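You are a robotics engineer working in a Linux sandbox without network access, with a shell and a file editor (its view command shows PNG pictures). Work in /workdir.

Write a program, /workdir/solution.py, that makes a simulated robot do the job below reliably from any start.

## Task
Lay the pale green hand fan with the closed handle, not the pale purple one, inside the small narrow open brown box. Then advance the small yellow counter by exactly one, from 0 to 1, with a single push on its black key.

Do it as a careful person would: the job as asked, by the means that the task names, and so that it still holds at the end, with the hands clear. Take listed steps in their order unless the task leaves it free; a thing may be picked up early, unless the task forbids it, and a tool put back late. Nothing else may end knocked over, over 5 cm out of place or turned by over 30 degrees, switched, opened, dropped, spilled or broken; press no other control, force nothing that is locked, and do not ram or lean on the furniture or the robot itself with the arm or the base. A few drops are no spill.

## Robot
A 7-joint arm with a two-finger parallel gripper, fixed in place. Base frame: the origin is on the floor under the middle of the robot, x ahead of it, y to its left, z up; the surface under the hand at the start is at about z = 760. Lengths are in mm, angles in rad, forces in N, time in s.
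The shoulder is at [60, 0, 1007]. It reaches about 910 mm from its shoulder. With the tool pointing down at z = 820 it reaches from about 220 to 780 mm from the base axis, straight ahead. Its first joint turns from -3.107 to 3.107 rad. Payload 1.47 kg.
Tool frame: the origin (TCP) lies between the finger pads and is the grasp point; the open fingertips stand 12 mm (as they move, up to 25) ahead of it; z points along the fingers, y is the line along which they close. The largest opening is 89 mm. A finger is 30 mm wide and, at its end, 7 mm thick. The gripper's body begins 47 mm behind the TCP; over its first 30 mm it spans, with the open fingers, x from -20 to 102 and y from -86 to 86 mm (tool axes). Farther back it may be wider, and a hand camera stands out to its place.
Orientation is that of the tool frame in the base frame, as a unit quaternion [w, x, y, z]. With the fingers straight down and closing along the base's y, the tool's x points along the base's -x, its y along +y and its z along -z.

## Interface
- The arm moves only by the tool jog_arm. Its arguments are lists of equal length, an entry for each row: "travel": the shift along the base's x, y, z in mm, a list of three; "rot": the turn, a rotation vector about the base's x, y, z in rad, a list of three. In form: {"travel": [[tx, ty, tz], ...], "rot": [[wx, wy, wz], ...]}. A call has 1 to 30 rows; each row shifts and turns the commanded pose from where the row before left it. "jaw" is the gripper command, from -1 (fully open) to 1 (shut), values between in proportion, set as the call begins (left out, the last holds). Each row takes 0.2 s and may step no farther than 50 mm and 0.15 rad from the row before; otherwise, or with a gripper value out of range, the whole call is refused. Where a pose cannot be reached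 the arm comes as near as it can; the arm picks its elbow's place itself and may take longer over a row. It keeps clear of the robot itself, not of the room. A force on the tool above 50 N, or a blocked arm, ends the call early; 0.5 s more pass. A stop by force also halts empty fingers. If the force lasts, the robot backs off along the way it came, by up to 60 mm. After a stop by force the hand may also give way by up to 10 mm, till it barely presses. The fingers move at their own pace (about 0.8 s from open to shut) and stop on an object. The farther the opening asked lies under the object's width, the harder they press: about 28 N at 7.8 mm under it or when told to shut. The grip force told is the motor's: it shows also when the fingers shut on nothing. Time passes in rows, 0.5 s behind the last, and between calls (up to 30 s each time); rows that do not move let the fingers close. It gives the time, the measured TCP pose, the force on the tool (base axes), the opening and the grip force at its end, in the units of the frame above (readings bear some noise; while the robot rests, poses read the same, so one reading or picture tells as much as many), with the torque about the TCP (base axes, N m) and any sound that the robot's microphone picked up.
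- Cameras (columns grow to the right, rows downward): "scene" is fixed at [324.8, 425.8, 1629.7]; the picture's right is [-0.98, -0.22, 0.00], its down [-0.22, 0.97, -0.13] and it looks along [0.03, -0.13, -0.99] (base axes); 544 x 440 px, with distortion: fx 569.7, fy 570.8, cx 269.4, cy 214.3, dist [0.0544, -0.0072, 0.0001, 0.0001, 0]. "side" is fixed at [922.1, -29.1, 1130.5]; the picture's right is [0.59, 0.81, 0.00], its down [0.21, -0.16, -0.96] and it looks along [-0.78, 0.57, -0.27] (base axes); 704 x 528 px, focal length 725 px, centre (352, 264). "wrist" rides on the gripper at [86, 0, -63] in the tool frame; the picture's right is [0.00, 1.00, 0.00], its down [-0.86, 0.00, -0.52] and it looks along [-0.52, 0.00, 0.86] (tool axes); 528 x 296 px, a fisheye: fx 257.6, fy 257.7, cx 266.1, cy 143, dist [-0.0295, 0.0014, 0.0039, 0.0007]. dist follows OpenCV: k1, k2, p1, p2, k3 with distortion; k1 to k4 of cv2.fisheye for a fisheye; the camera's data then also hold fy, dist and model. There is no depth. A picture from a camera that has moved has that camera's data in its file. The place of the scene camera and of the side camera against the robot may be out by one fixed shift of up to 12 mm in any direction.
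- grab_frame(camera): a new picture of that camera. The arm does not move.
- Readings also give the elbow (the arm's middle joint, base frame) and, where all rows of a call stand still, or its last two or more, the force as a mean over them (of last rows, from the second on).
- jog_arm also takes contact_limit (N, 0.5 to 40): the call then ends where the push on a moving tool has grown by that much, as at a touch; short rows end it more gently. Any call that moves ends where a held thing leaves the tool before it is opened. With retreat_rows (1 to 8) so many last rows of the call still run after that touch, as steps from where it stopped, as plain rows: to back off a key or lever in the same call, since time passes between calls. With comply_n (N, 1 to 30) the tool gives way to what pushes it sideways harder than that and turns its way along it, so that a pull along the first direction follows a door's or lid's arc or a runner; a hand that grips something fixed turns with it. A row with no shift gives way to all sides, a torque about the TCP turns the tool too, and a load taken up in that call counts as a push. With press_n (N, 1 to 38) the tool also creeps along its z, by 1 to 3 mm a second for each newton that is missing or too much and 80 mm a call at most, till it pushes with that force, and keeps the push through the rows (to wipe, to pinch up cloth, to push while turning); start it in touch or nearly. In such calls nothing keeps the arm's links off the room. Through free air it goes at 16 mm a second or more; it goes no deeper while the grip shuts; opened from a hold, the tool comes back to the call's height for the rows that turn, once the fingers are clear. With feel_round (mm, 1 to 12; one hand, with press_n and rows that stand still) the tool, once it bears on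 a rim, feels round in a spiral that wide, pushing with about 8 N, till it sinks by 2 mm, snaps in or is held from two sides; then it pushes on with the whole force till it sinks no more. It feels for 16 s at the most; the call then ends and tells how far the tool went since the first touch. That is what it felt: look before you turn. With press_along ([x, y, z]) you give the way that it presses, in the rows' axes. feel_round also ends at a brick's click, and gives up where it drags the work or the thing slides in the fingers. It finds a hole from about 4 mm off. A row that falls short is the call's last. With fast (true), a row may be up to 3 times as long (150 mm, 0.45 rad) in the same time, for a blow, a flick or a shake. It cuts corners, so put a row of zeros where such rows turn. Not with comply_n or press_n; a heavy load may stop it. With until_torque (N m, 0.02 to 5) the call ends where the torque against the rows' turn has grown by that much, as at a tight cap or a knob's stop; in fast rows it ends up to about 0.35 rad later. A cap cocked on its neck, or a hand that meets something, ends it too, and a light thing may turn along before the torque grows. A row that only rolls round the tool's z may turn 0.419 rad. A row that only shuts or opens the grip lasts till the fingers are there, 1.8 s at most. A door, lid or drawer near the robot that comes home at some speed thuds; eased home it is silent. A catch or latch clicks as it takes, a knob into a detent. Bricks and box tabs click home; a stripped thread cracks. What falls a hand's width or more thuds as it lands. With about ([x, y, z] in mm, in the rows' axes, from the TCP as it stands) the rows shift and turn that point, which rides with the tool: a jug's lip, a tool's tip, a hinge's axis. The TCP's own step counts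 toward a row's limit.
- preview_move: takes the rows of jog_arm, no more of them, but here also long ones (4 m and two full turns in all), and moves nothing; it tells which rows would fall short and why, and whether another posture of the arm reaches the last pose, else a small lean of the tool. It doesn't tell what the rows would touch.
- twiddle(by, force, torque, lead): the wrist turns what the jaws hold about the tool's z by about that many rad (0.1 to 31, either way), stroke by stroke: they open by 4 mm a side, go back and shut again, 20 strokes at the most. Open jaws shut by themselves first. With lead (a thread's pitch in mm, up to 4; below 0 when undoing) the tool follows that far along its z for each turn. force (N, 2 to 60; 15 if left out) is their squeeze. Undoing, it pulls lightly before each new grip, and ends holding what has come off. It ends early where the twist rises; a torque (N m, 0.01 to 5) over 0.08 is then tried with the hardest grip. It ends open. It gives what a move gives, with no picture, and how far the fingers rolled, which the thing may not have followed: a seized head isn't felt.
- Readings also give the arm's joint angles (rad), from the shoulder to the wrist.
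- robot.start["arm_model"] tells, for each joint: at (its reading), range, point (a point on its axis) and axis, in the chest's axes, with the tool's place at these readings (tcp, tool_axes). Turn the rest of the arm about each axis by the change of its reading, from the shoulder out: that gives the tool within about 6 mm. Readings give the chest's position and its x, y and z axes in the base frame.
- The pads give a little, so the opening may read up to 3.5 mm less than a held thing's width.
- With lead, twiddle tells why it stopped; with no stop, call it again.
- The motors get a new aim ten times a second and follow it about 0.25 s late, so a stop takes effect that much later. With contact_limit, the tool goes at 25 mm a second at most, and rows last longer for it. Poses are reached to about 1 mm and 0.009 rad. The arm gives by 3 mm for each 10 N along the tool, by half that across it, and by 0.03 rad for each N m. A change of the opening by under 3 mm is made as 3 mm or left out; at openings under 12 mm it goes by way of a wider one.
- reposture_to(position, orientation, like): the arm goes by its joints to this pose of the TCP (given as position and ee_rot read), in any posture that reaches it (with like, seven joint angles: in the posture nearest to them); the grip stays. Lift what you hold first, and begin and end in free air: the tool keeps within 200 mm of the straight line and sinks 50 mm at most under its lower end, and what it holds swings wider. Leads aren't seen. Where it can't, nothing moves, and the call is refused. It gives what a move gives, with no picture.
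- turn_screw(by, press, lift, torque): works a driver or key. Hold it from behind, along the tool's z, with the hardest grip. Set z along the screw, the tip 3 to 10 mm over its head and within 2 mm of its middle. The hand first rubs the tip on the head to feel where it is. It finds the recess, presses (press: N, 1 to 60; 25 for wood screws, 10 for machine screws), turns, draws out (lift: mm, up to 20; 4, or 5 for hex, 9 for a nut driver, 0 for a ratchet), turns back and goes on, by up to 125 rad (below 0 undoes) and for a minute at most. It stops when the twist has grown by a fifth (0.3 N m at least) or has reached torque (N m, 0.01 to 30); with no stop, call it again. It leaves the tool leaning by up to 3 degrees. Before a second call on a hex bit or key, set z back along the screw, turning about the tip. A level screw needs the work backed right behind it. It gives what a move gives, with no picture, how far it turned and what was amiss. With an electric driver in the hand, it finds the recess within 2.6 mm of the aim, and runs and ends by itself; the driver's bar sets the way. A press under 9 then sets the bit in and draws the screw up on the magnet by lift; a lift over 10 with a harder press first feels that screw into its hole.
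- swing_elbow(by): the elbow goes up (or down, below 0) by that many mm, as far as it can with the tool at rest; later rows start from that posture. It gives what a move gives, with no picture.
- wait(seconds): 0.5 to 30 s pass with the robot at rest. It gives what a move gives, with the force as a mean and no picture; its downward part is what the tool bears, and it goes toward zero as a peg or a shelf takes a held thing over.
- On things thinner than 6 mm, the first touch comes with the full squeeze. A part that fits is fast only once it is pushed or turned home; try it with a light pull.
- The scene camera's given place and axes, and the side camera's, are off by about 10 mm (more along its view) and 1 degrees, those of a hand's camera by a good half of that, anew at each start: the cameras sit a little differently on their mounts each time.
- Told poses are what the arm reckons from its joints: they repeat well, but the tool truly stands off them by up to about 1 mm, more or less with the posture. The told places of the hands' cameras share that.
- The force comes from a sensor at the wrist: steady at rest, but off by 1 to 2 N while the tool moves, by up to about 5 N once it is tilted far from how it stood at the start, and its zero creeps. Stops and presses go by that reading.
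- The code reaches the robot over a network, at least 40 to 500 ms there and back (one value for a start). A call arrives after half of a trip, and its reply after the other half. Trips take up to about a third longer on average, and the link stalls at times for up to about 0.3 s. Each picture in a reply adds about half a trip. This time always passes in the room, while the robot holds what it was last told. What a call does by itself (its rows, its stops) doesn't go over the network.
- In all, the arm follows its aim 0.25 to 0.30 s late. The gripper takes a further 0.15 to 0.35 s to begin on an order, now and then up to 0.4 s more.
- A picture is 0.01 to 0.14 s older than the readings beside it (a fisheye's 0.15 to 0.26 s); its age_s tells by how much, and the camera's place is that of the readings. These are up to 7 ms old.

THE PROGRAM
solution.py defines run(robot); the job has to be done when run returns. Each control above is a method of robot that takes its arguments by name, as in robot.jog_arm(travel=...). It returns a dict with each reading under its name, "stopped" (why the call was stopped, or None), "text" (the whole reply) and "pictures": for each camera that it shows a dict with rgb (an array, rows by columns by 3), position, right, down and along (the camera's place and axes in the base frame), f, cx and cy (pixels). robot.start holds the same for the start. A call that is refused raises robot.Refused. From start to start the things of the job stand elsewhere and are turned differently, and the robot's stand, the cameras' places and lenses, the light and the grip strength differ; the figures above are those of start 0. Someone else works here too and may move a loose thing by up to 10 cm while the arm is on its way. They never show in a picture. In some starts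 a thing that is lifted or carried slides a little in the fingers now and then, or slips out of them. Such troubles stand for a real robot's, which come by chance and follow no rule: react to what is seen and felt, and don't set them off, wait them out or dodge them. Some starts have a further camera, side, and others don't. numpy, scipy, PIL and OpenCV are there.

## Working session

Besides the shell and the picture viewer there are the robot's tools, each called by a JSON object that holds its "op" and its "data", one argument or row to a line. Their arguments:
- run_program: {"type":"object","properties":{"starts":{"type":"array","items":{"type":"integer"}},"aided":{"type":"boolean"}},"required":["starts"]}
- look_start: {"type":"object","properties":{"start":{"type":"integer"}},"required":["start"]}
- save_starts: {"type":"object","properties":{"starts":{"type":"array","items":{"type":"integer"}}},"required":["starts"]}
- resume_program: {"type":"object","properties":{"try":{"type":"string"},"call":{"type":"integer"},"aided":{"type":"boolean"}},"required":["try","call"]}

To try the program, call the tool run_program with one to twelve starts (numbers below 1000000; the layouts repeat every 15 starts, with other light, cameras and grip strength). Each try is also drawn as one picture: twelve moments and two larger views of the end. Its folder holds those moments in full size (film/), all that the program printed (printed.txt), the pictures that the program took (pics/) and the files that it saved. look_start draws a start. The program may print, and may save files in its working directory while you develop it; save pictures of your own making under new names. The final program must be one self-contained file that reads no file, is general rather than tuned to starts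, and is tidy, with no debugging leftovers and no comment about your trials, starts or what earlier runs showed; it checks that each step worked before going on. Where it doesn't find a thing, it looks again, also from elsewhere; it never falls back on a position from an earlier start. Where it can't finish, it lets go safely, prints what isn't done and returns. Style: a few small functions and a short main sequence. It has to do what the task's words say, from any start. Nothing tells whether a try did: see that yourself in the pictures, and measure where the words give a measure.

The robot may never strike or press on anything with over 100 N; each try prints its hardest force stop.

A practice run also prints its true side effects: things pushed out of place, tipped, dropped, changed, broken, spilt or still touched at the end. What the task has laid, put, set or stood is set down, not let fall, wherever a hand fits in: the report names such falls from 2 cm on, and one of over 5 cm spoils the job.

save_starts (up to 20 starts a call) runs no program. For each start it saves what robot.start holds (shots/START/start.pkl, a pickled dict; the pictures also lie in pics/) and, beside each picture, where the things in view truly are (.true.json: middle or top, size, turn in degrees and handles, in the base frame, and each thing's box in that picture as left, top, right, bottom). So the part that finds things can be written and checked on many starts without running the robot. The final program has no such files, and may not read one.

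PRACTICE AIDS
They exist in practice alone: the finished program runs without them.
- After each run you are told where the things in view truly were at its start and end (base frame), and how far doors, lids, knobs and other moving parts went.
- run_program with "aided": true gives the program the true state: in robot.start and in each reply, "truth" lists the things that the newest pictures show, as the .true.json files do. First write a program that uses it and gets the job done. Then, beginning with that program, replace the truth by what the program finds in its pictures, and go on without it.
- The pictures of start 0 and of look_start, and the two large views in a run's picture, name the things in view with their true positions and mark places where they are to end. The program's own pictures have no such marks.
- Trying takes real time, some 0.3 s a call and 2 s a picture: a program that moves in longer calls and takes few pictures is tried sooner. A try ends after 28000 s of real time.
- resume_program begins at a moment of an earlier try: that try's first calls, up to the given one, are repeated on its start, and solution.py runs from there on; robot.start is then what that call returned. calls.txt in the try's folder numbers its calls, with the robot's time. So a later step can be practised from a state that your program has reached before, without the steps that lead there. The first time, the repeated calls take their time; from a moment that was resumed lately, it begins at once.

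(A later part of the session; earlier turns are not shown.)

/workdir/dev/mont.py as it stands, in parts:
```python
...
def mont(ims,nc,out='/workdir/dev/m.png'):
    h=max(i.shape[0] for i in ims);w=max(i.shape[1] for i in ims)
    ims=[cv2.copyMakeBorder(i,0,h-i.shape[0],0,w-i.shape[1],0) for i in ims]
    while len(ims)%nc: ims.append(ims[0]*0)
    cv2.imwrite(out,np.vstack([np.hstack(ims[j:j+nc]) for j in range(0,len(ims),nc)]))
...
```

{"op": "run_program", "data": {
  "starts": [7,8,9,10,11,12,13,29,15,16],
  "aided": true
}}

```text
start 7: the program ran to its end; ended at 42 s after 32 calls; force stops 0; side effects: none; picture: runs/006_start7/film.png
truly, at the start (base frame, mm): finished fan middle [550.0, 150.0, 792.0], turned 0.0 degrees; fan box top [690.0, -79.0, 761.0], turned -77.0 degrees; count key middle [588.0, 336.0, 785.0], slid to -0.0 (shut 0.0, open 2.0); zero key middle [588.0, 295.0, 785.0], slid to -0.0 (shut 0.0, open 2.0); tally counter middle [600.0, 320.0, 771.0], turned -90.0 degrees; fan impeller middle [500.0, 150.0, 783.0], turned to 0.0 degrees (shut 0.0, open 360.0); handle cover middle [579.0, 150.0, 790.0], turned 0.0 degrees; green fan power button middle [589.0, 150.0, 794.0], slid to -0.0 (shut 0.0, open 1.0); air tester switch middle [706.0, 300.0, 811.0], turned to 0.0 degrees (shut 0.0, open 90.0); bare fan housing middle [562.0, 649.0, 792.0], turned 102.0 degrees; wired board middle [485.0, 681.0, 783.0], turned -102.0 degrees
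truly, at the end (base frame, mm): finished fan middle [691.0, -78.0, 796.0], turned 14.0 degrees; fan box top [690.0, -78.0, 761.0], turned -77.0 degrees; count key middle [588.0, 336.0, 785.0], slid to -0.0 (shut 0.0, open 2.0); zero key middle [588.0, 295.0, 785.0], slid to -0.0 (shut 0.0, open 2.0); tally counter middle [600.0, 320.0, 771.0], turned -90.0 degrees; air tester switch middle [706.0, 300.0, 811.0], turned to 0.0 degrees (shut 0.0, open 90.0); bare fan housing middle [562.0, 649.0, 792.0], turned 102.0 degrees; vane wheel middle [810.0, 130.0, 985.0], turned to 0.0 degrees (shut 0.0, open 360.0); wired fan middle [491.0, 707.0, 792.0], turned -102.0 degrees; handle cover middle [719.0, -72.0, 793.0], turned 14.0 degrees; fan box middle [690.0, -78.0, 795.0], turned -77.0 degrees; green fan power button middle [729.0, -69.0, 798.0], slid to -0.0 (shut 0.0, open 1.0); fan impeller middle [642.0, -90.0, 787.0], turned to -2.2 degrees (shut 0.0, open 360.0); wired fan middle [381.0, 727.0, 792.0], turned -176.0 degrees
truly, parts that move: count key slides from 0 (shut) to 2 (open) mm: -0 at the start, -0 to -0 on the way, -0 at the end; zero key slides from 0 (shut) to 2 (open) mm: -0 at the start, -0 to -0 on the way, -0 at the end; fan impeller turns from 0 (shut) to 360 (open) degrees: 0 at the start, -2.2 to 0 on the way, -2.2 at the end; green fan power button slides from 0 (shut) to 1 (open) mm: -0 at the start, -0 to -0 on the way, -0 at the end; air tester switch turns from 0 (shut) to 90 (open) degrees: 0 at the start, 0 to 0 on the way, 0 at the end; vane wheel turns from 0 (shut) to 360 (open) degrees: 0 at the start, 0 to 0 on the way, 0 at the end; purple fan power button slides from 0 (shut) to 1 (open) mm: -0 at the start, -0 to -0 on the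 way, -0 at the end; bench scale tare button slides from 0 (shut) to 2 (open) mm: -0 at the start, -0 to -0 on the way, -0 at the end

start 8: the program ran to its end; ended at 37 s after 32 calls; force stops 0; side effects: none; picture: runs/006_start8/film.png
truly, at the start (base frame, mm): finished fan middle [495.0, 354.0, 792.0], turned 45.0 degrees; fan box top [718.0, 32.0, 761.0], turned -77.0 degrees; count key middle [390.0, 512.0, 785.0], slid to -0.0 (shut 0.0, open 2.0); fan box middle [718.0, 32.0, 795.0], turned -77.0 degrees; handle cover middle [515.0, 374.0, 790.0], turned 45.0 degrees; green fan power button middle [523.0, 382.0, 794.0], slid to -0.0 (shut 0.0, open 1.0)
truly, at the end (base frame, mm): finished fan middle [718.0, 32.0, 796.0], turned 13.0 degrees; fan box top [718.0, 32.0, 761.0], turned -77.0 degrees; count key middle [390.0, 512.0, 785.0], slid to -0.0 (shut 0.0, open 2.0); zero key middle [419.0, 483.0, 785.0], slid to -0.0 (shut 0.0, open 2.0); tally counter middle [410.0, 509.0, 771.0], turned -45.0 degrees; air tester switch middle [499.0, 570.0, 811.0], turned to 0.0 degrees (shut 0.0, open 90.0); bare fan housing middle [150.0, 715.0, 792.0], turned 147.0 degrees; vane wheel middle [693.0, 524.0, 985.0], turned to 0.0 degrees (shut 0.0, open 360.0); wired board middle [74.0, 683.0, 783.0], turned -57.0 degrees; wired fan middle [59.0, 706.0, 792.0], turned -57.0 degrees; wired fan middle [-33.0, 642.0, 792.0], turned -131.0 degrees
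truly, parts that move: count key slides from 0 (shut) to 2 (open) mm: -0 at the start, -0 to -0 on the way, -0 at the end; green fan power button slides from 0 (shut) to 1 (open) mm: -0 at the start, -0 to -0 on the way, -0 at the end; zero key slides from 0 (shut) to 2 (open) mm: -0 at the start, -0 to -0 on the way, -0 at the end; air tester switch turns from 0 (shut) to 90 (open) degrees: 0 at the start, 0 to 0 on the way, 0 at the end; vane wheel turns from 0 (shut) to 360 (open) degrees: 0 at the start, 0 to 0 on the way, 0 at the end; purple fan power button slides from 0 (shut) to 1 (open) mm: -0 at the start, -0 to -0 on the way, -0 at the end; bench scale tare button slides from 0 (shut) to 2 (open) mm: -0 at the start, -0 to -0 on the way, -0 at the end

start 9: the program ran to its end; ended at 36 s after 32 calls; force stops 0; side effects: none; picture: runs/006_start9/film.png
truly, at the start (base frame, mm): finished fan middle [495.0, 425.0, 792.0], turned 45.0 degrees; fan box top [667.0, 246.0, 761.0], turned -125.0 degrees; count key middle [390.0, 583.0, 785.0], slid to -0.0 (shut 0.0, open 2.0); fan impeller middle [459.0, 389.0, 783.0], turned to 0.0 degrees (shut 0.0, open 360.0); handle cover middle [515.0, 445.0, 790.0], turned 45.0 degrees; green fan power button middle [523.0, 452.0, 794.0], slid to -0.0 (shut 0.0, open 1.0); fan box middle [667.0, 246.0, 795.0], turned -125.0 degrees; zero key middle [419.0, 554.0, 785.0], slid to -0.0 (shut 0.0, open 2.0); tally counter middle [410.0, 580.0, 771.0], turned -45.0 degrees
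truly, at the end (base frame, mm): finished fan middle [666.0, 244.0, 796.0], turned -35.0 degrees; fan box top [666.0, 245.0, 761.0], turned -125.0 degrees; count key middle [390.0, 583.0, 785.0], slid to -0.0 (shut 0.0, open 2.0); zero key middle [419.0, 554.0, 785.0], slid to -0.0 (shut 0.0, open 2.0); tally counter middle [410.0, 580.0, 771.0], turned -45.0 degrees; air tester switch middle [499.0, 641.0, 811.0], turned to 0.0 degrees (shut 0.0, open 90.0); bare fan housing middle [150.0, 786.0, 792.0], turned 147.0 degrees; vane wheel middle [693.0, 594.0, 985.0], turned to 0.0 degrees (shut 0.0, open 360.0); wired board middle [74.0, 754.0, 783.0], turned -57.0 degrees; wired fan middle [59.0, 776.0, 792.0], turned -57.0 degrees; fan impeller middle [625.0, 273.0, 787.0], turned to 3.6 degrees (shut 0.0, open 360.0); fan box middle [666.0, 245.0, 795.0], turned -125.0 degrees; wired fan middle [-33.0, 713.0, 792.0], turned -131.0 degrees
truly, parts that move: count key slides from 0 (shut) to 2 (open) mm: -0 at the start, -0 to -0 on the way, -0 at the end; fan impeller turns from 0 (shut) to 360 (open) degrees: 0 at the start, 0 to 3.6 on the way, 3.6 at the end; green fan power button slides from 0 (shut) to 1 (open) mm: -0 at the start, -0 to -0 on the way, -0 at the end; zero key slides from 0 (shut) to 2 (open) mm: -0 at the start, -0 to -0 on the way, -0 at the end; air tester switch turns from 0 (shut) to 90 (open) degrees: 0 at the start, 0 to 0 on the way, 0 at the end; vane wheel turns from 0 (shut) to 360 (open) degrees: 0 at the start, 0 to 0 on the way, 0 at the end; purple fan power button slides from 0 (shut) to 1 (open) mm: -0 at the start, -0 to -0 on the way, -0 at the end

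start 10: the program ran to its end; ended at 43 s after 32 calls; force stops 0; side effects: none; picture: runs/006_start10/film.png
truly, at the start (base frame, mm): finished fan middle [601.0, 389.0, 792.0], turned 45.0 degrees; fan box top [711.0, 220.0, 761.0], turned -124.0 degrees; count key middle [496.0, 547.0, 785.0], slid to -0.0 (shut 0.0, open 2.0); fan impeller middle [566.0, 354.0, 783.0], turned to 0.0 degrees (shut 0.0, open 360.0); handle cover middle [622.0, 409.0, 790.0], turned 45.0 degrees; green fan power button middle [629.0, 417.0, 794.0], slid to -0.0 (shut 0.0, open 1.0); fan box middle [711.0, 220.0, 795.0], turned -124.0 degrees; zero key middle [525.0, 518.0, 785.0], slid to -0.0 (shut 0.0, open 2.0); tally counter middle [516.0, 544.0, 771.0], turned -45.0 degrees
truly, at the end (base frame, mm): finished fan middle [711.0, 221.0, 796.0], turned -34.0 degrees; fan box top [711.0, 220.0, 761.0], turned -124.0 degrees; count key middle [496.0, 547.0, 785.0], slid to -0.0 (shut 0.0, open 2.0); zero key middle [525.0, 518.0, 785.0], slid to -0.0 (shut 0.0, open 2.0); tally counter middle [516.0, 544.0, 771.0], turned -45.0 degrees; air tester switch middle [605.0, 605.0, 811.0], turned to 0.0 degrees (shut 0.0, open 90.0); fan impeller middle [298.0, 723.0, 783.0], turned to -0.0 degrees (shut 0.0, open 360.0); bare fan housing middle [256.0, 750.0, 792.0], turned 147.0 degrees; vane wheel middle [799.0, 559.0, 985.0], turned to 0.0 degrees (shut 0.0, open 360.0); fan impeller middle [669.0, 249.0, 787.0], turned to 4.0 degrees (shut 0.0, open 360.0); wired board middle [180.0, 718.0, 783.0], turned -57.0 degrees; wired fan middle [165.0, 741.0, 792.0], turned -57.0 degrees; fan box middle [711.0, 220.0, 795.0], turned -124.0 degrees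; handle cover middle [735.0, 205.0, 793.0], turned -34.0 degrees; green fan power button middle [743.0, 199.0, 798.0], slid to -0.0 (shut 0.0, open 1.0); wired fan middle [74.0, 678.0, 792.0], turned -131.0 degrees
truly, parts that move: count key slides from 0 (shut) to 2 (open) mm: -0 at the start, -0 to -0 on the way, -0 at the end; fan impeller turns from 0 (shut) to 360 (open) degrees: 0 at the start, 0 to 4 on the way, 4 at the end; green fan power button slides from 0 (shut) to 1 (open) mm: -0 at the start, -0 to -0 on the way, -0 at the end; zero key slides from 0 (shut) to 2 (open) mm: -0 at the start, -0 to -0 on the way, -0 at the end; air tester switch turns from 0 (shut) to 90 (open) degrees: 0 at the start, 0 to 0 on the way, 0 at the end; vane wheel turns from 0 (shut) to 360 (open) degrees: 0 at the start, 0 to 0 on the way, 0 at the end; purple fan power button slides from 0 (shut) to 1 (open) mm: -0 at the start, -0 to -0 on the way, -0 at the end; fan impeller turns from 0 (shut) to 360 (open) degrees: -0 at the start, -0 to -0 on the way, -0 at the end

start 11: the program ran to its end; ended at 39 s after 32 calls; force stops 0; side effects: none; picture: runs/006_start11/film.png
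truly, at the start (base frame, mm): finished fan middle [566.0, 354.0, 792.0], turned 45.0 degrees; fan box top [737.0, 218.0, 761.0], turned -155.0 degrees; count key middle [461.0, 512.0, 785.0], slid to -0.0 (shut 0.0, open 2.0); zero key middle [490.0, 483.0, 785.0], slid to -0.0 (shut 0.0, open 2.0); tally counter middle [481.0, 509.0, 771.0], turned -45.0 degrees; fan impeller middle [530.0, 318.0, 783.0], turned to 0.0 degrees (shut 0.0, open 360.0); air tester switch middle [570.0, 570.0, 811.0], turned to 0.0 degrees (shut 0.0, open 90.0); handle cover middle [586.0, 374.0, 790.0], turned 45.0 degrees; green fan power button middle [593.0, 382.0, 794.0], slid to -0.0 (shut 0.0, open 1.0); motor plug middle [192.0, 714.0, 792.0], turned to -0.0 degrees (shut 0.0, open 170.0); bare fan housing middle [220.0, 715.0, 792.0], turned 147.0 degrees; wired board middle [144.0, 683.0, 783.0], turned -57.0 degrees; cooler plug middle [200.0, 731.0, 797.0], turned to -0.0 degrees (shut 0.0, open 170.0); battery plug middle [205.0, 738.0, 794.0], turned to -0.0 degrees (shut 0.0, open 170.0); wired fan middle [129.0, 706.0, 792.0], turned -57.0 degrees; wired board middle [20.0, 622.0, 783.0], turned -131.0 degrees
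truly, at the end (base frame, mm): finished fan middle [737.0, 219.0, 796.0], turned -65.0 degrees; fan box top [737.0, 218.0, 761.0], turned -155.0 degrees; count key middle [461.0, 512.0, 785.0], slid to -0.0 (shut 0.0, open 2.0); zero key middle [490.0, 483.0, 785.0], slid to -0.0 (shut 0.0, open 2.0); tally counter middle [481.0, 509.0, 771.0], turned -45.0 degrees; air tester switch middle [570.0, 570.0, 811.0], turned to 0.0 degrees (shut 0.0, open 90.0); bare fan housing middle [220.0, 715.0, 792.0], turned 147.0 degrees; vane wheel middle [763.0, 524.0, 985.0], turned to 0.0 degrees (shut 0.0, open 360.0); fan impeller middle [716.0, 265.0, 787.0], turned to 6.6 degrees (shut 0.0, open 360.0); wired board middle [144.0, 683.0, 783.0], turned -57.0 degrees; wired fan middle [129.0, 706.0, 792.0], turned -57.0 degrees; fan box middle [737.0, 218.0, 795.0], turned -155.0 degrees; handle cover middle [749.0, 194.0, 793.0], turned -65.0 degrees; green fan power button middle [754.0, 184.0, 798.0], slid to -0.0 (shut 0.0, open 1.0); wired fan middle [38.0, 642.0, 792.0], turned -131.0 degrees
truly, parts that move: count key slides from 0 (shut) to 2 (open) mm: -0 at the start, -0 to -0 on the way, -0 at the end; zero key slides from 0 (shut) to 2 (open) mm: -0 at the start, -0 to -0 on the way, -0 at the end; fan impeller turns from 0 (shut) to 360 (open) degrees: 0 at the start, 0 to 6.6 on the way, 6.6 at the end; air tester switch turns from 0 (shut) to 90 (open) degrees: 0 at the start, 0 to 0 on the way, 0 at the end; green fan power button slides from 0 (shut) to 1 (open) mm: -0 at the start, -0 to -0 on the way, -0 at the end; motor plug turns from 0 (shut) to 170 (open) degrees: -0 at the start, -0 to -0 on the way, -0 at the end; cooler plug turns from 0 (shut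) to 170 (open) degrees: -0 at the start, -0 to -0 on the way, -0 at the end; battery plug turns from 0 (shut) to 170 (open) degrees: -0 at the start, -0 to -0 on the way, -0 at the end

start 12: the program ran to its end; ended at 50 s after 32 calls; force stops 0; side effects: none; picture: runs/006_start12/film.png
truly, at the start (base frame, mm): finished fan middle [601.0, 389.0, 792.0], turned 45.0 degrees; fan box top [707.0, 75.0, 761.0], turned -25.0 degrees; count key middle [496.0, 548.0, 785.0], slid to -0.0 (shut 0.0, open 2.0); wired board middle [56.0, 658.0, 783.0], turned -131.0 degrees; wired fan middle [73.0, 678.0, 792.0], turned -131.0 degrees; wired board middle [180.0, 718.0, 783.0], turned -57.0 degrees; zero key middle [525.0, 519.0, 785.0], slid to -0.0 (shut 0.0, open 2.0)
truly, at the end (base frame, mm): finished fan middle [707.0, 77.0, 796.0], turned 65.0 degrees; fan box top [707.0, 75.0, 761.0], turned -25.0 degrees; count key middle [496.0, 547.0, 785.0], slid to -0.0 (shut 0.0, open 2.0); zero key middle [525.0, 518.0, 785.0], slid to -0.0 (shut 0.0, open 2.0); tally counter middle [516.0, 545.0, 771.0], turned -45.0 degrees; air tester switch middle [605.0, 606.0, 811.0], turned to 0.0 degrees (shut 0.0, open 90.0); bare fan housing middle [256.0, 750.0, 792.0], turned 147.0 degrees; vane wheel middle [799.0, 559.0, 985.0], turned to 0.0 degrees (shut 0.0, open 360.0); wired board middle [180.0, 718.0, 783.0], turned -57.0 degrees; wired fan middle [165.0, 741.0, 792.0], turned -57.0 degrees; wired fan middle [73.0, 678.0, 792.0], turned -131.0 degrees
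truly, parts that move: count key slides from 0 (shut) to 2 (open) mm: -0 at the start, -0 to -0 on the way, -0 at the end; zero key slides from 0 (shut) to 2 (open) mm: -0 at the start, -0 to -0 on the way, -0 at the end; green fan power button slides from 0 (shut) to 1 (open) mm: -0 at the start, -0 to -0 on the way, -0 at the end; fan impeller turns from 0 (shut) to 360 (open) degrees: 0 at the start, 0 to 0 on the way, 0 at the end; air tester switch turns from 0 (shut) to 90 (open) degrees: 0 at the start, 0 to 0 on the way, 0 at the end; vane wheel turns from 0 (shut) to 360 (open) degrees: 0 at the start, 0 to 0 on the way, 0 at the end; cooler plug turns from 0 (shut) to 170 (open) degrees: -0 at the start, -0 to -0 on the way, -0 at the end; battery plug turns from 0 (shut) to 170 (open) degrees: -0 at the start, -0 to -0 on the way, -0 at the end

start 13: the program ran to its end; ended at 43 s after 32 calls; force stops 0; side effects: none; picture: runs/006_start13/film.png
truly, at the start (base frame, mm): finished fan middle [495.0, 425.0, 792.0], turned 45.0 degrees; fan box top [631.0, 299.0, 761.0], turned 84.0 degrees; count key middle [390.0, 583.0, 785.0], slid to -0.0 (shut 0.0, open 2.0); fan impeller middle [459.0, 389.0, 783.0], turned to 0.0 degrees (shut 0.0, open 360.0); handle cover middle [515.0, 445.0, 790.0], turned 45.0 degrees; green fan power button middle [523.0, 452.0, 794.0], slid to -0.0 (shut 0.0, open 1.0); fan box middle [631.0, 299.0, 795.0], turned 84.0 degrees; zero key middle [419.0, 554.0, 785.0], slid to -0.0 (shut 0.0, open 2.0); tally counter middle [410.0, 580.0, 771.0], turned -45.0 degrees; vane wheel middle [693.0, 594.0, 985.0], turned to 0.0 degrees (shut 0.0, open 360.0); purple fan power button middle [763.0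, 160.0, 794.0], slid to -0.0 (shut 0.0, open 1.0); air tester switch middle [499.0, 641.0, 811.0], turned to 0.0 degrees (shut 0.0, open 90.0); handle cover middle [770.0, 168.0, 790.0], turned -131.0 degrees; finished fan middle [789.0, 190.0, 792.0], turned -131.0 degrees
truly, at the end (base frame, mm): finished fan middle [631.0, 300.0, 796.0], turned -6.0 degrees; fan box top [631.0, 299.0, 761.0], turned 84.0 degrees; count key middle [390.0, 583.0, 785.0], slid to -0.0 (shut 0.0, open 2.0); zero key middle [419.0, 554.0, 785.0], slid to -0.0 (shut 0.0, open 2.0); tally counter middle [410.0, 580.0, 771.0], turned -45.0 degrees; air tester switch middle [499.0, 641.0, 811.0], turned to 0.0 degrees (shut 0.0, open 90.0); bare fan housing middle [150.0, 786.0, 792.0], turned 147.0 degrees; vane wheel middle [693.0, 594.0, 985.0], turned to 0.0 degrees (shut 0.0, open 360.0); fan impeller middle [581.0, 305.0, 787.0], turned to 1.7 degrees (shut 0.0, open 360.0); wired board middle [74.0, 754.0, 783.0], turned -57.0 degrees; fan box middle [631.0, 299.0, 795.0], turned 84.0 degrees; wired fan middle [59.0, 776.0, 792.0], turned -57.0 degrees; handle cover middle [659.0, 297.0, 793.0], turned -6.0 degrees; green fan power button middle [670.0, 296.0, 798.0], slid to -0.0 (shut 0.0, open 1.0); wired fan middle [-33.0, 713.0, 792.0], turned -131.0 degrees
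truly, parts that move: count key slides from 0 (shut) to 2 (open) mm: -0 at the start, -0 to -0 on the way, -0 at the end; fan impeller turns from 0 (shut) to 360 (open) degrees: 0 at the start, 0 to 1.7 on the way, 1.7 at the end; green fan power button slides from 0 (shut) to 1 (open) mm: -0 at the start, -0 to -0 on the way, -0 at the end; zero key slides from 0 (shut) to 2 (open) mm: -0 at the start, -0 to -0 on the way, -0 at the end; vane wheel turns from 0 (shut) to 360 (open) degrees: 0 at the start, 0 to 0 on the way, 0 at the end; purple fan power button slides from 0 (shut) to 1 (open) mm: -0 at the start, -0 to -0 on the way, -0 at the end; air tester switch turns from 0 (shut) to 90 (open) degrees: 0 at the start, 0 to 0 on the way, 0 at the end

start 29: the program ran to its end; ended at 42 s after 32 calls; force stops 0; side effects: none; picture: runs/006_start29/film.png
truly, at the start (base frame, mm): finished fan middle [566.0, 425.0, 792.0], turned 45.0 degrees; fan box top [802.0, 112.0, 761.0], turned 32.0 degrees; count key middle [461.0, 583.0, 785.0], slid to -0.0 (shut 0.0, open 2.0)
truly, at the end (base frame, mm): finished fan middle [805.0, 110.0, 796.0], turned -58.0 degrees; fan box top [800.0, 111.0, 761.0], turned 32.0 degrees; count key middle [461.0, 583.0, 785.0], slid to -0.0 (shut 0.0, open 2.0); zero key middle [490.0, 554.0, 785.0], slid to -0.0 (shut 0.0, open 2.0); tally counter middle [481.0, 580.0, 771.0], turned -45.0 degrees; air tester switch middle [570.0, 641.0, 811.0], turned to 0.0 degrees (shut 0.0, open 90.0); bare fan housing middle [220.0, 786.0, 792.0], turned 147.0 degrees; vane wheel middle [763.0, 594.0, 985.0], turned to 0.0 degrees (shut 0.0, open 360.0); wired board middle [144.0, 754.0, 783.0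], turned -57.0 degrees; wired fan middle [129.0, 776.0, 792.0], turned -57.0 degrees; wired fan middle [38.0, 713.0, 792.0], turned -131.0 degrees
truly, parts that move: count key slides from 0 (shut) to 2 (open) mm: -0 at the start, -0 to -0 on the way, -0 at the end; fan impeller turns from 0 (shut) to 360 (open) degrees: 0 at the start, 0 to 4.7 on the way, 4.3 at the end; air tester switch turns from 0 (shut) to 90 (open) degrees: 0 at the start, 0 to 0 on the way, 0 at the end; vane wheel turns from 0 (shut) to 360 (open) degrees: 0 at the start, 0 to 0 on the way, 0 at the end; green fan power button slides from 0 (shut) to 1 (open) mm: -0 at the start, -0 to -0 on the way, -0 at the end; zero key slides from 0 (shut) to 2 (open) mm: -0 at the start, -0 to -0 on the way, -0 at the end; bench scale tare button slides from 0 (shut) to 2 (open) mm: -0 at the start, -0 to -0 on the way, -0 at the end; purple fan power button slides from 0 (shut) to 1 (open) mm: -0 at the start, -0 to -0 on the way, -0 at the end

start 15: the program ran to its end; ended at 18 s after 20 calls; force stops 0; side effects: none; picture: runs/006_start15/film.png
truly, at the start (base frame, mm): finished fan middle [530.0, 389.0, 792.0], turned 45.0 degrees; fan box top [370.0, 407.0, 761.0], turned 125.0 degrees; count key middle [425.0, 547.0, 785.0], slid to -0.0 (shut 0.0, open 2.0); fan impeller middle [495.0, 354.0, 783.0], turned to 0.0 degrees (shut 0.0, open 360.0)
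truly, at the end (base frame, mm): finished fan middle [530.0, 393.0, 792.0], turned 44.0 degrees; fan box top [370.0, 407.0, 761.0], turned 125.0 degrees; count key middle [425.0, 547.0, 785.0], slid to -0.0 (shut 0.0, open 2.0); fan box middle [370.0, 407.0, 795.0], turned 125.0 degrees; fan impeller middle [494.0, 358.0, 783.0], turned to -1.0 degrees (shut 0.0, open 360.0); zero key middle [454.0, 518.0, 785.0], slid to -0.0 (shut 0.0, open 2.0); tally counter middle [445.0, 545.0, 771.0], turned -45.0 degrees; handle cover middle [550.0, 413.0, 790.0], turned 44.0 degrees; green fan power button middle [558.0, 420.0, 794.0], slid to -0.0 (shut 0.0, open 1.0); air tester switch middle [534.0, 605.0, 811.0], turned to 0.0 degrees (shut 0.0, open 90.0); vane wheel middle [728.0, 559.0, 985.0], turned to 0.0 degrees (shut 0.0, open 360.0); bare fan housing middle [185.0, 750.0, 792.0], turned 147.0 degrees; motor plug middle [156.0, 750.0, 792.0], turned to -0.0 degrees (shut 0.0, open 170.0); wired board middle [109.0, 718.0, 783.0], turned -57.0 degrees; cooler plug middle [165.0, 766.0, 797.0], turned to -0.0 degrees (shut 0.0, open 170.0); battery plug middle [170.0, 773.0, 794.0], turned to -0.0 degrees (shut 0.0, open 170.0)
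truly, parts that move: count key slides from 0 (shut) to 2 (open) mm: -0 at the start, -0 to -0 on the way, -0 at the end; fan impeller turns from 0 (shut) to 360 (open) degrees: 0 at the start, -1 to 0 on the way, -1 at the end; green fan power button slides from 0 (shut) to 1 (open) mm: -0 at the start, -0 to -0 on the way, -0 at the end; zero key slides from 0 (shut) to 2 (open) mm: -0 at the start, -0 to -0 on the way, -0 at the end; air tester switch turns from 0 (shut) to 90 (open) degrees: 0 at the start, 0 to 0 on the way, 0 at the end; vane wheel turns from 0 (shut) to 360 (open) degrees: 0 at the start, 0 to 0 on the way, 0 at the end; purple fan power button slides from 0 (shut) to 1 (open) mm: -0 at the start, -0 to -0 on the way, -0 at the end; motor plug turns from 0 (shut) to 170 (open) degrees: -0 at the start, -0 to -0 on the way, -0 at the end

start 16: the program ran to its end; ended at 41 s after 32 calls; force stops 0; side effects: none; picture: runs/006_start16/film.png
truly, at the start (base frame, mm): finished fan middle [601.0, 389.0, 792.0], turned 45.0 degrees; fan box top [669.0, 198.0, 761.0], turned 51.0 degrees; count key middle [496.0, 548.0, 785.0], slid to -0.0 (shut 0.0, open 2.0); zero key middle [525.0, 519.0, 785.0], slid to -0.0 (shut 0.0, open 2.0); fan impeller middle [566.0, 354.0, 783.0], turned to 0.0 degrees (shut 0.0, open 360.0); tally counter middle [516.0, 545.0, 771.0], turned -45.0 degrees; handle cover middle [621.0, 410.0, 790.0], turned 45.0 degrees; green fan power button middle [629.0, 417.0, 794.0], slid to -0.0 (shut 0.0, open 1.0); air tester switch middle [605.0, 606.0, 811.0], turned to 0.0 degrees (shut 0.0, open 90.0)
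truly, at the end (base frame, mm): finished fan middle [671.0, 197.0, 796.0], turned -39.0 degrees; fan box top [669.0, 198.0, 761.0], turned 51.0 degrees; count key middle [496.0, 548.0, 785.0], slid to -0.0 (shut 0.0, open 2.0); zero key middle [525.0, 519.0, 785.0], slid to -0.0 (shut 0.0, open 2.0); tally counter middle [516.0, 545.0, 771.0], turned -45.0 degrees; air tester switch middle [605.0, 606.0, 811.0], turned to 0.0 degrees (shut 0.0, open 90.0); bare fan housing middle [256.0, 750.0, 792.0], turned 147.0 degrees; vane wheel middle [799.0, 559.0, 985.0], turned to 0.0 degrees (shut 0.0, open 360.0); fan impeller middle [632.0, 228.0, 787.0], turned to 4.1 degrees (shut 0.0, open 360.0); wired board middle [180.0, 718.0, 783.0], turned -57.0 degrees; wired fan middle [165.0, 741.0, 792.0], turned -57.0 degrees; fan box middle [669.0, 198.0, 795.0], turned 51.0 degrees; handle cover middle [693.0, 179.0, 793.0], turned -39.0 degrees; green fan power button middle [702.0, 172.0, 798.0], slid to -0.0 (shut 0.0, open 1.0); wired fan middle [73.0, 678.0, 792.0], turned -131.0 degrees
truly, parts that move: count key slides from 0 (shut) to 2 (open) mm: -0 at the start, -0 to -0 on the way, -0 at the end; zero key slides from 0 (shut) to 2 (open) mm: -0 at the start, -0 to -0 on the way, -0 at the end; fan impeller turns from 0 (shut) to 360 (open) degrees: 0 at the start, 0 to 4.1 on the way, 4.1 at the end; green fan power button slides from 0 (shut) to 1 (open) mm: -0 at the start, -0 to -0 on the way, -0 at the end; air tester switch turns from 0 (shut) to 90 (open) degrees: 0 at the start, 0 to 0 on the way, 0 at the end; vane wheel turns from 0 (shut) to 360 (open) degrees: 0 at the start, 0 to 0 on the way, 0 at the end
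```

```bash
cd /workdir; cut -c1-150 runs/006_start15/trace.txt | sed -n 7,20p; echo; for i in 16 29 12; do cut -c1-130 runs/006_start$i/trace.txt | grep -v look| sed -n 6,13p; echo; done; grep -l "out of reach" runs/*/trace.txt
```

```text
  look fan805 ([530.0, 389.0, 792.0], 45.0, 0, [370.0, 407.0], 125.0, [425.0, 547.0]) 
12.0 [526.7, 386.2, 805.1] [0.6, 0.3, -0.1] 29.0 27.9 [] ([530.0, 390.0, 792.0], 45.0, 0, [370.0, 407.0], 125.0, [425.0, 547.0])
  look held0 ([530.0, 390.0, 792.0], 45.0, 0, [370.0, 407.0], 125.0, [425.0, 547.0]) 
13.3 [527.2, 385.4, 905.4] [-0.1, -0.1, -0.1] 0.0 22.7 ['stopped in row 3: the held thing left the tool; the commanded pose is '] ([530.0, 393.0, 792.
  look held1 ([530.0, 393.0, 792.0], 44.0, 0, [370.0, 407.0], 125.0, [425.0, 547.0]) 
  look held1 ([530.0, 393.0, 792.0], 44.0, 0, [370.0, 407.0], 125.0, [425.0, 547.0]) 
15.1 [422.5, 358.3, 914.8] [0.7, 0.0, -0.1] 0.0 22.0 [] ([530.0, 393.0, 792.0], 44.0, 0, [370.0, 407.0], 125.0, [425.0, 547.0])
  look boxside ([530.0, 393.0, 792.0], 44.0, 0, [370.0, 407.0], 125.0, [425.0, 547.0]) 
16.6 [366.2, 405.0, 891.3] [0.2, 0.2, -0.2] 0.0 22.5 [] ([530.0, 393.0, 792.0], 44.0, 0, [370.0, 407.0], 125.0, [425.0, 547.0])
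  look hover ([530.0, 393.0, 792.0], 44.0, 0, [370.0, 407.0], 125.0, [425.0, 547.0]) 
  look hover ([530.0, 393.0, 792.0], 44.0, 0, [370.0, 407.0], 125.0, [425.0, 547.0]) 
17.9 [369.4, 406.9, 949.9] [-0.2, 0.2, -0.2] 61.6 0.0 [] ([530.0, 393.0, 792.0], 44.0, 0, [370.0, 407.0], 125.0, [425.0, 547.0])
  look lost ([530.0, 393.0, 792.0], 44.0, 0, [370.0, 407.0], 125.0, [425.0, 547.0]) 
  look lost ([530.0, 393.0, 792.0], 44.0, 0, [370.0, 407.0], 125.0, [425.0, 547.0]) 

14.2 [597.5, 386.2, 904.2] [0.0, 0.4, -1.6] 28.8 19.8 [] ([601.0, 390.0, 891.0], 45.0, 0, [669.0, 198.0], 51.0, [496.0, 548.0])
18.6 [637.2, 134.4, 915.5] [0.0, 0.1, -1.2] 28.8 19.8 [] ([641.0, 131.0, 902.0], -39.0, 0, [669.0, 198.0], 51.0, [496.0, 548.0])
20.2 [665.6, 200.0, 890.7] [0.5, 0.2, -1.6] 28.8 19.6 [] ([670.0, 196.0, 877.0], -39.0, 0, [669.0, 198.0], 51.0, [496.0, 548.0])
21.6 [665.8, 201.0, 887.9] [0.2, 0.3, -1.3] 28.8 19.8 [] ([670.0, 197.0, 875.0], -39.0, 0, [669.0, 198.0], 51.0, [496.0, 548.0])
25.7 [666.8, 200.2, 809.0] [0.3, 0.1, 0.4] 28.8 20.5 ['stopped in row 6: the force on the tool changed by as much as was aske'] ([
27.7 [667.1, 200.1, 811.1] [-0.7, -0.4, 2.4] 32.7 0.0 [] ([671.0, 197.0, 796.0], -39.0, 0, [669.0, 198.0], 51.0, [496.0, 548.0])
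29.1 [664.6, 201.0, 901.5] [-0.2, -0.2, 0.2] 34.5 0.1 [] ([671.0, 197.0, 796.0], -39.0, 0, [669.0, 198.0], 51.0, [496.0, 548.0])
32.8 [497.0, 548.1, 879.3] [0.3, 0.1, 0.0] 88.8 0.0 [] ([671.0, 197.0, 796.0], -39.0, 0, [669.0, 198.0], 51.0, [496.0, 548.0])

14.1 [563.3, 421.9, 904.7] [-0.1, 0.0, -1.2] 29.1 28.1 [] ([567.0, 424.0, 891.0], 45.0, 0, [802.0, 112.0], 32.0, [461.0, 583.0])
18.4 [750.4, 63.7, 914.6] [-0.4, 0.4, -1.3] 29.1 27.9 [] ([753.0, 59.0, 901.0], -57.0, 0, [802.0, 112.0], 32.0, [461.0, 583.0])
20.1 [797.7, 113.8, 890.9] [-0.4, 0.4, -1.3] 29.1 27.7 [] ([802.0, 110.0, 878.0], -58.0, 10, [802.0, 112.0], 32.0, [461.0, 583.0])
21.8 [797.8, 115.7, 887.0] [-0.1, -0.2, -1.0] 28.8 28.1 [] ([802.0, 111.0, 874.0], -58.0, 10, [802.0, 112.0], 32.0, [461.0, 583.0]
25.8 [798.5, 114.4, 816.1] [0.0, -0.1, -0.9] 28.8 28.1 ['stopped in row 6: the force on the tool changed by as much as was aske'] 
27.4 [798.7, 114.6, 817.6] [0.7, 0.4, 1.8] 34.4 0.0 [] ([805.0, 110.0, 796.0], -58.0, 0, [802.0, 112.0], 32.0, [461.0, 583.0])
29.1 [797.2, 114.7, 901.7] [-0.1, -0.1, 0.3] 34.4 0.0 [] ([805.0, 110.0, 796.0], -58.0, 0, [800.0, 111.0], 32.0, [461.0, 583.0])
33.5 [460.7, 582.6, 879.2] [0.3, 0.1, 0.0] 88.8 0.0 [] ([805.0, 110.0, 796.0], -58.0, 0, [800.0, 111.0], 32.0, [461.0, 583.0])

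17.6 [599.0, 387.2, 903.8] [-0.1, -0.3, -1.2] 28.8 27.9 [] ([602.0, 391.0, 891.0], 45.0, 0, [707.0, 75.0], -25.0, [496.0, 548.0])
21.8 [649.2, 119.1, 915.6] [0.0, -0.1, -1.5] 28.8 27.8 [] ([651.0, 124.0, 903.0], 65.0, 0, [707.0, 75.0], -25.0, [496.0, 548.0])
23.9 [705.4, 71.3, 891.3] [-0.1, -0.4, -1.2] 28.8 28.3 [] ([707.0, 76.0, 879.0], 65.0, 0, [707.0, 75.0], -25.0, [496.0, 548.0])
27.0 [705.8, 69.7, 888.7] [0.2, 0.0, -1.4] 28.8 27.9 [] ([708.0, 74.0, 876.0], 65.0, 0, [707.0, 75.0], -25.0, [496.0, 548.0])
31.5 [704.5, 72.0, 809.5] [0.1, -0.3, -1.0] 28.8 27.6 ['stopped in row 6: the force on the tool changed by as much as was aske'] (
33.5 [705.5, 71.9, 811.6] [0.3, -0.3, 2.4] 33.6 0.0 [] ([707.0, 77.0, 796.0], 65.0, 0, [707.0, 75.0], -25.0, [496.0, 548.0])
35.6 [704.6, 71.3, 899.9] [-0.1, 0.0, -0.9] 34.4 0.0 [] ([707.0, 77.0, 796.0], 65.0, 0, [707.0, 75.0], -25.0, [496.0, 548.0])
40.0 [496.2, 548.3, 880.5] [0.1, -0.2, -0.7] 88.8 0.1 [] ([707.0, 77.0, 796.0], 65.0, 0, [707.0, 75.0], -25.0, [496.0, 548.0])
```

{"op": "save_starts", "data": {
  "starts": [15,16,17,18,19,20,21,22,23,24,25,26,27,28,29,30,31,32,33,34]
}}

```text
shots/15: start.pkl, pics/000_scene.true.json, pics/000_wrist.true.json, pics/000_side.true.json
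shots/16: start.pkl, pics/000_scene.true.json, pics/000_wrist.true.json, pics/000_side.true.json
shots/17: start.pkl, pics/000_scene.true.json, pics/000_wrist.true.json, pics/000_side.true.json
shots/18: start.pkl, pics/000_scene.true.json, pics/000_wrist.true.json, pics/000_side.true.json
shots/19: start.pkl, pics/000_scene.true.json, pics/000_wrist.true.json, pics/000_side.true.json
shots/20: start.pkl, pics/000_scene.true.json, pics/000_wrist.true.json, pics/000_side.true.json
shots/21: start.pkl, pics/000_scene.true.json, pics/000_wrist.true.json, pics/000_side.true.json
shots/22: start.pkl, pics/000_scene.true.json, pics/000_wrist.true.json, pics/000_side.true.json
shots/23: start.pkl, pics/000_scene.true.json, pics/000_wrist.true.json, pics/000_side.true.json
shots/24: start.pkl, pics/000_scene.true.json, pics/000_wrist.true.json, pics/000_side.true.json
shots/25: start.pkl, pics/000_scene.true.json, pics/000_wrist.true.json, pics/000_side.true.json
shots/26: start.pkl, pics/000_scene.true.json, pics/000_wrist.true.json, pics/000_side.true.json
shots/27: start.pkl, pics/000_scene.true.json, pics/000_wrist.true.json, pics/000_side.true.json
shots/28: start.pkl, pics/000_scene.true.json, pics/000_wrist.true.json, pics/000_side.true.json
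shots/29: start.pkl, pics/000_scene.true.json, pics/000_wrist.true.json, pics/000_side.true.json
shots/30: start.pkl, pics/000_scene.true.json, pics/000_wrist.true.json, pics/000_side.true.json
shots/31: start.pkl, pics/000_scene.true.json, pics/000_wrist.true.json, pics/000_side.true.json
shots/32: start.pkl, pics/000_scene.true.json, pics/000_wrist.true.json, pics/000_side.true.json
shots/33: start.pkl, pics/000_scene.true.json, pics/000_wrist.true.json, pics/000_side.true.json
shots/34: start.pkl, pics/000_scene.true.json, pics/000_wrist.true.json, pics/000_side.true.json
```

{"op": "save_starts", "data": {
  "starts": [35,36,37,38,39,40,41,42,43,44,45,46,47,48,49,50,51,52,53,54]
}}

```text
shots/35: start.pkl, pics/000_scene.true.json, pics/000_wrist.true.json, pics/000_side.true.json
shots/36: start.pkl, pics/000_scene.true.json, pics/000_wrist.true.json, pics/000_side.true.json
shots/37: start.pkl, pics/000_scene.true.json, pics/000_wrist.true.json, pics/000_side.true.json
shots/38: start.pkl, pics/000_scene.true.json, pics/000_wrist.true.json, pics/000_side.true.json
shots/39: start.pkl, pics/000_scene.true.json, pics/000_wrist.true.json, pics/000_side.true.json
shots/40: start.pkl, pics/000_scene.true.json, pics/000_wrist.true.json, pics/000_side.true.json
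shots/41: start.pkl, pics/000_scene.true.json, pics/000_wrist.true.json, pics/000_side.true.json
shots/42: start.pkl, pics/000_scene.true.json, pics/000_wrist.true.json, pics/000_side.true.json
shots/43: start.pkl, pics/000_scene.true.json, pics/000_wrist.true.json, pics/000_side.true.json
shots/44: start.pkl, pics/000_scene.true.json, pics/000_wrist.true.json, pics/000_side.true.json
shots/45: start.pkl, pics/000_scene.true.json, pics/000_wrist.true.json, pics/000_side.true.json
shots/46: start.pkl, pics/000_scene.true.json, pics/000_wrist.true.json, pics/000_side.true.json
shots/47: start.pkl, pics/000_scene.true.json, pics/000_wrist.true.json, pics/000_side.true.json
shots/48: start.pkl, pics/000_scene.true.json, pics/000_wrist.true.json, pics/000_side.true.json
shots/49: start.pkl, pics/000_scene.true.json, pics/000_wrist.true.json, pics/000_side.true.json
shots/50: start.pkl, pics/000_scene.true.json, pics/000_wrist.true.json, pics/000_side.true.json
shots/51: start.pkl, pics/000_scene.true.json, pics/000_wrist.true.json, pics/000_side.true.json
shots/52: start.pkl, pics/000_scene.true.json, pics/000_wrist.true.json, pics/000_side.true.json
shots/53: start.pkl, pics/000_scene.true.json, pics/000_wrist.true.json, pics/000_side.true.json
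shots/54: start.pkl, pics/000_scene.true.json, pics/000_wrist.true.json, pics/000_side.true.json
```

{"op": "save_starts", "data": {
  "starts": [55,56,57,58,59,60,61,62,63,64,65,66,67,68,69,70,71,72,73,74]
}}

```text
shots/55: start.pkl, pics/000_scene.true.json, pics/000_wrist.true.json, pics/000_side.true.json
shots/56: start.pkl, pics/000_scene.true.json, pics/000_wrist.true.json, pics/000_side.true.json
shots/57: start.pkl, pics/000_scene.true.json, pics/000_wrist.true.json, pics/000_side.true.json
shots/58: start.pkl, pics/000_scene.true.json, pics/000_wrist.true.json, pics/000_side.true.json
shots/59: start.pkl, pics/000_scene.true.json, pics/000_wrist.true.json, pics/000_side.true.json
shots/60: start.pkl, pics/000_scene.true.json, pics/000_wrist.true.json, pics/000_side.true.json
shots/61: start.pkl, pics/000_scene.true.json, pics/000_wrist.true.json, pics/000_side.true.json
shots/62: start.pkl, pics/000_scene.true.json, pics/000_wrist.true.json, pics/000_side.true.json
shots/63: start.pkl, pics/000_scene.true.json, pics/000_wrist.true.json, pics/000_side.true.json
shots/64: start.pkl, pics/000_scene.true.json, pics/000_wrist.true.json, pics/000_side.true.json
shots/65: start.pkl, pics/000_scene.true.json, pics/000_wrist.true.json, pics/000_side.true.json
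shots/66: start.pkl, pics/000_scene.true.json, pics/000_wrist.true.json, pics/000_side.true.json
shots/67: start.pkl, pics/000_scene.true.json, pics/000_wrist.true.json, pics/000_side.true.json
shots/68: start.pkl, pics/000_scene.true.json, pics/000_wrist.true.json, pics/000_side.true.json
shots/69: start.pkl, pics/000_scene.true.json, pics/000_wrist.true.json, pics/000_side.true.json
shots/70: start.pkl, pics/000_scene.true.json, pics/000_wrist.true.json, pics/000_side.true.json
shots/71: start.pkl, pics/000_scene.true.json, pics/000_wrist.true.json, pics/000_side.true.json
shots/72: start.pkl, pics/000_scene.true.json, pics/000_wrist.true.json, pics/000_side.true.json
shots/73: start.pkl, pics/000_scene.true.json, pics/000_wrist.true.json, pics/000_side.true.json
shots/74: start.pkl, pics/000_scene.true.json, pics/000_wrist.true.json, pics/000_side.true.json
```

{"op": "save_starts", "data": {
  "starts": [75,76,77,78,79,80,81,82,83,84,85,86,87,88,89,90,91,92,93,94]
}}

```text
shots/75: start.pkl, pics/000_scene.true.json, pics/000_wrist.true.json, pics/000_side.true.json
shots/76: start.pkl, pics/000_scene.true.json, pics/000_wrist.true.json, pics/000_side.true.json
shots/77: start.pkl, pics/000_scene.true.json, pics/000_wrist.true.json, pics/000_side.true.json
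shots/78: start.pkl, pics/000_scene.true.json, pics/000_wrist.true.json, pics/000_side.true.json
shots/79: start.pkl, pics/000_scene.true.json, pics/000_wrist.true.json, pics/000_side.true.json
shots/80: start.pkl, pics/000_scene.true.json, pics/000_wrist.true.json, pics/000_side.true.json
shots/81: start.pkl, pics/000_scene.true.json, pics/000_wrist.true.json, pics/000_side.true.json
shots/82: start.pkl, pics/000_scene.true.json, pics/000_wrist.true.json, pics/000_side.true.json
shots/83: start.pkl, pics/000_scene.true.json, pics/000_wrist.true.json, pics/000_side.true.json
shots/84: start.pkl, pics/000_scene.true.json, pics/000_wrist.true.json, pics/000_side.true.json
shots/85: start.pkl, pics/000_scene.true.json, pics/000_wrist.true.json, pics/000_side.true.json
shots/86: start.pkl, pics/000_scene.true.json, pics/000_wrist.true.json, pics/000_side.true.json
shots/87: start.pkl, pics/000_scene.true.json, pics/000_wrist.true.json, pics/000_side.true.json
shots/88: start.pkl, pics/000_scene.true.json, pics/000_wrist.true.json, pics/000_side.true.json
shots/89: start.pkl, pics/000_scene.true.json, pics/000_wrist.true.json, pics/000_side.true.json
shots/90: start.pkl, pics/000_scene.true.json, pics/000_wrist.true.json, pics/000_side.true.json
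shots/91: start.pkl, pics/000_scene.true.json, pics/000_wrist.true.json, pics/000_side.true.json
shots/92: start.pkl, pics/000_scene.true.json, pics/000_wrist.true.json, pics/000_side.true.json
shots/93: start.pkl, pics/000_scene.true.json, pics/000_wrist.true.json, pics/000_side.true.json
shots/94: start.pkl, pics/000_scene.true.json, pics/000_wrist.true.json, pics/000_side.true.json
```

```bash
cd /workdir; cat > dev/data.py <<'E'
import pickle, json, glob, numpy as np, cv2
def truth_of(things):
    T={}
    f=[t for t in things if t['name']=='finished fan'][0]
    T['fan']=(np.array(f['centre'])-[0,0,32],np.radians(f['yaw']),f['tilt'])
    b=[t for t in things if 'top' in t][0]
    T['box']=(np.array(b['top'])-[0,0,1],np.radians(b['yaw']+90),0)
    k=[t for t in things if t['name']=='count key'][0]
    T['key']=np.array(k['centre'])+[0,0,4]
    c=[t for t in things if t['name']=='tally counter']
    if c: T['counter']=(np.array(c[0]['centre'])-[0,0,11],np.radians(c[0]['yaw']),0)
    return T
def starts():
    for d in sorted(glob.glob('/workdir/shots/*'),key=lambda d:int(d.split('/')[-1])):
        i=int(d.split('/')[-1]); s=pickle.load(open(d+'/start.pkl','rb'))
        T=truth_of(json.load(open(d+'/pics/000_scene.true.json'))['things'])
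        y=T['fan'][1]-np.pi/2; c,sn=np.cos(y),np.sin(y)
        T['counter']=(T['key']-[c*-16+sn*12,sn*-16-c*12,29],y,0)
        yield i,s,T
def project(pic,P):
    A=np.array([pic['right'],pic['down'],pic['along']]); q=(np.asarray(P,float)-pic['position'])@A.T
    r=np.hypot(q[...,0],q[...,1])+1e-9; d=pic.get('dist',[0,0,0,0])
    if pic.get('model')=='fisheye':
        t=np.arctan2(r,q[...,2]); g=t*(1+d[0]*t**2+d[1]*t**4+d[2]*t**6+d[3]*t**8)
    else:
        t=r/q[...,2]; g=t*(1+d[0]*t**2+d[1]*t**4)
    return q[...,:2]*(g/r)[...,None]*[pic['f'],pic.get('fy',pic['f'])]+[pic['cx'],pic['cy']]
def ortho(pic,c,yaw,z,w,h,res):
    u,v=np.meshgrid((np.arange(int(w/res))-w/res/2+.5)*res,-(np.arange(int(h/res))-h/res/2+.5)*res)
    P=np.stack([c[0]+u*np.cos(yaw)-v*np.sin(yaw),c[1]+u*np.sin(yaw)+v*np.cos(yaw),u*0+z],-1)
    m=project(pic,P).astype(np.float32)
    return cv2.remap(pic['rgb'],m[...,0],m[...,1],cv2.INTER_LINEAR)
E
cd dev; python3 - <<'E'
from data import *; from mont import mont
ims=[]
for i,s,T in starts():
    p=s['pictures']['scene']; c,y,_=T['fan']
    d=np.array([np.cos(y),np.sin(y)]); n=np.array([d[1],-d[0]])
    a=ortho(p,c,y,794,220,110,1.5)
    pc=c[:2]+d*-20+n*0
    u=np.array([np.cos(y),np.sin(y)])
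    pur=c[:2]+ u*42 + np.array([u[1],-u[0]])*374
    b=ortho(p,pur,y,794,300,110,1.5)[:,20:-34]
    o=np.vstack([a,b[:,:a.shape[1]]])[...,::-1].copy(); cv2.putText(o,str(i),(2,12),0,0.4,(0,255,255),1); ims.append(o)
mont(ims,11)
E
```

```text
(no output)
```

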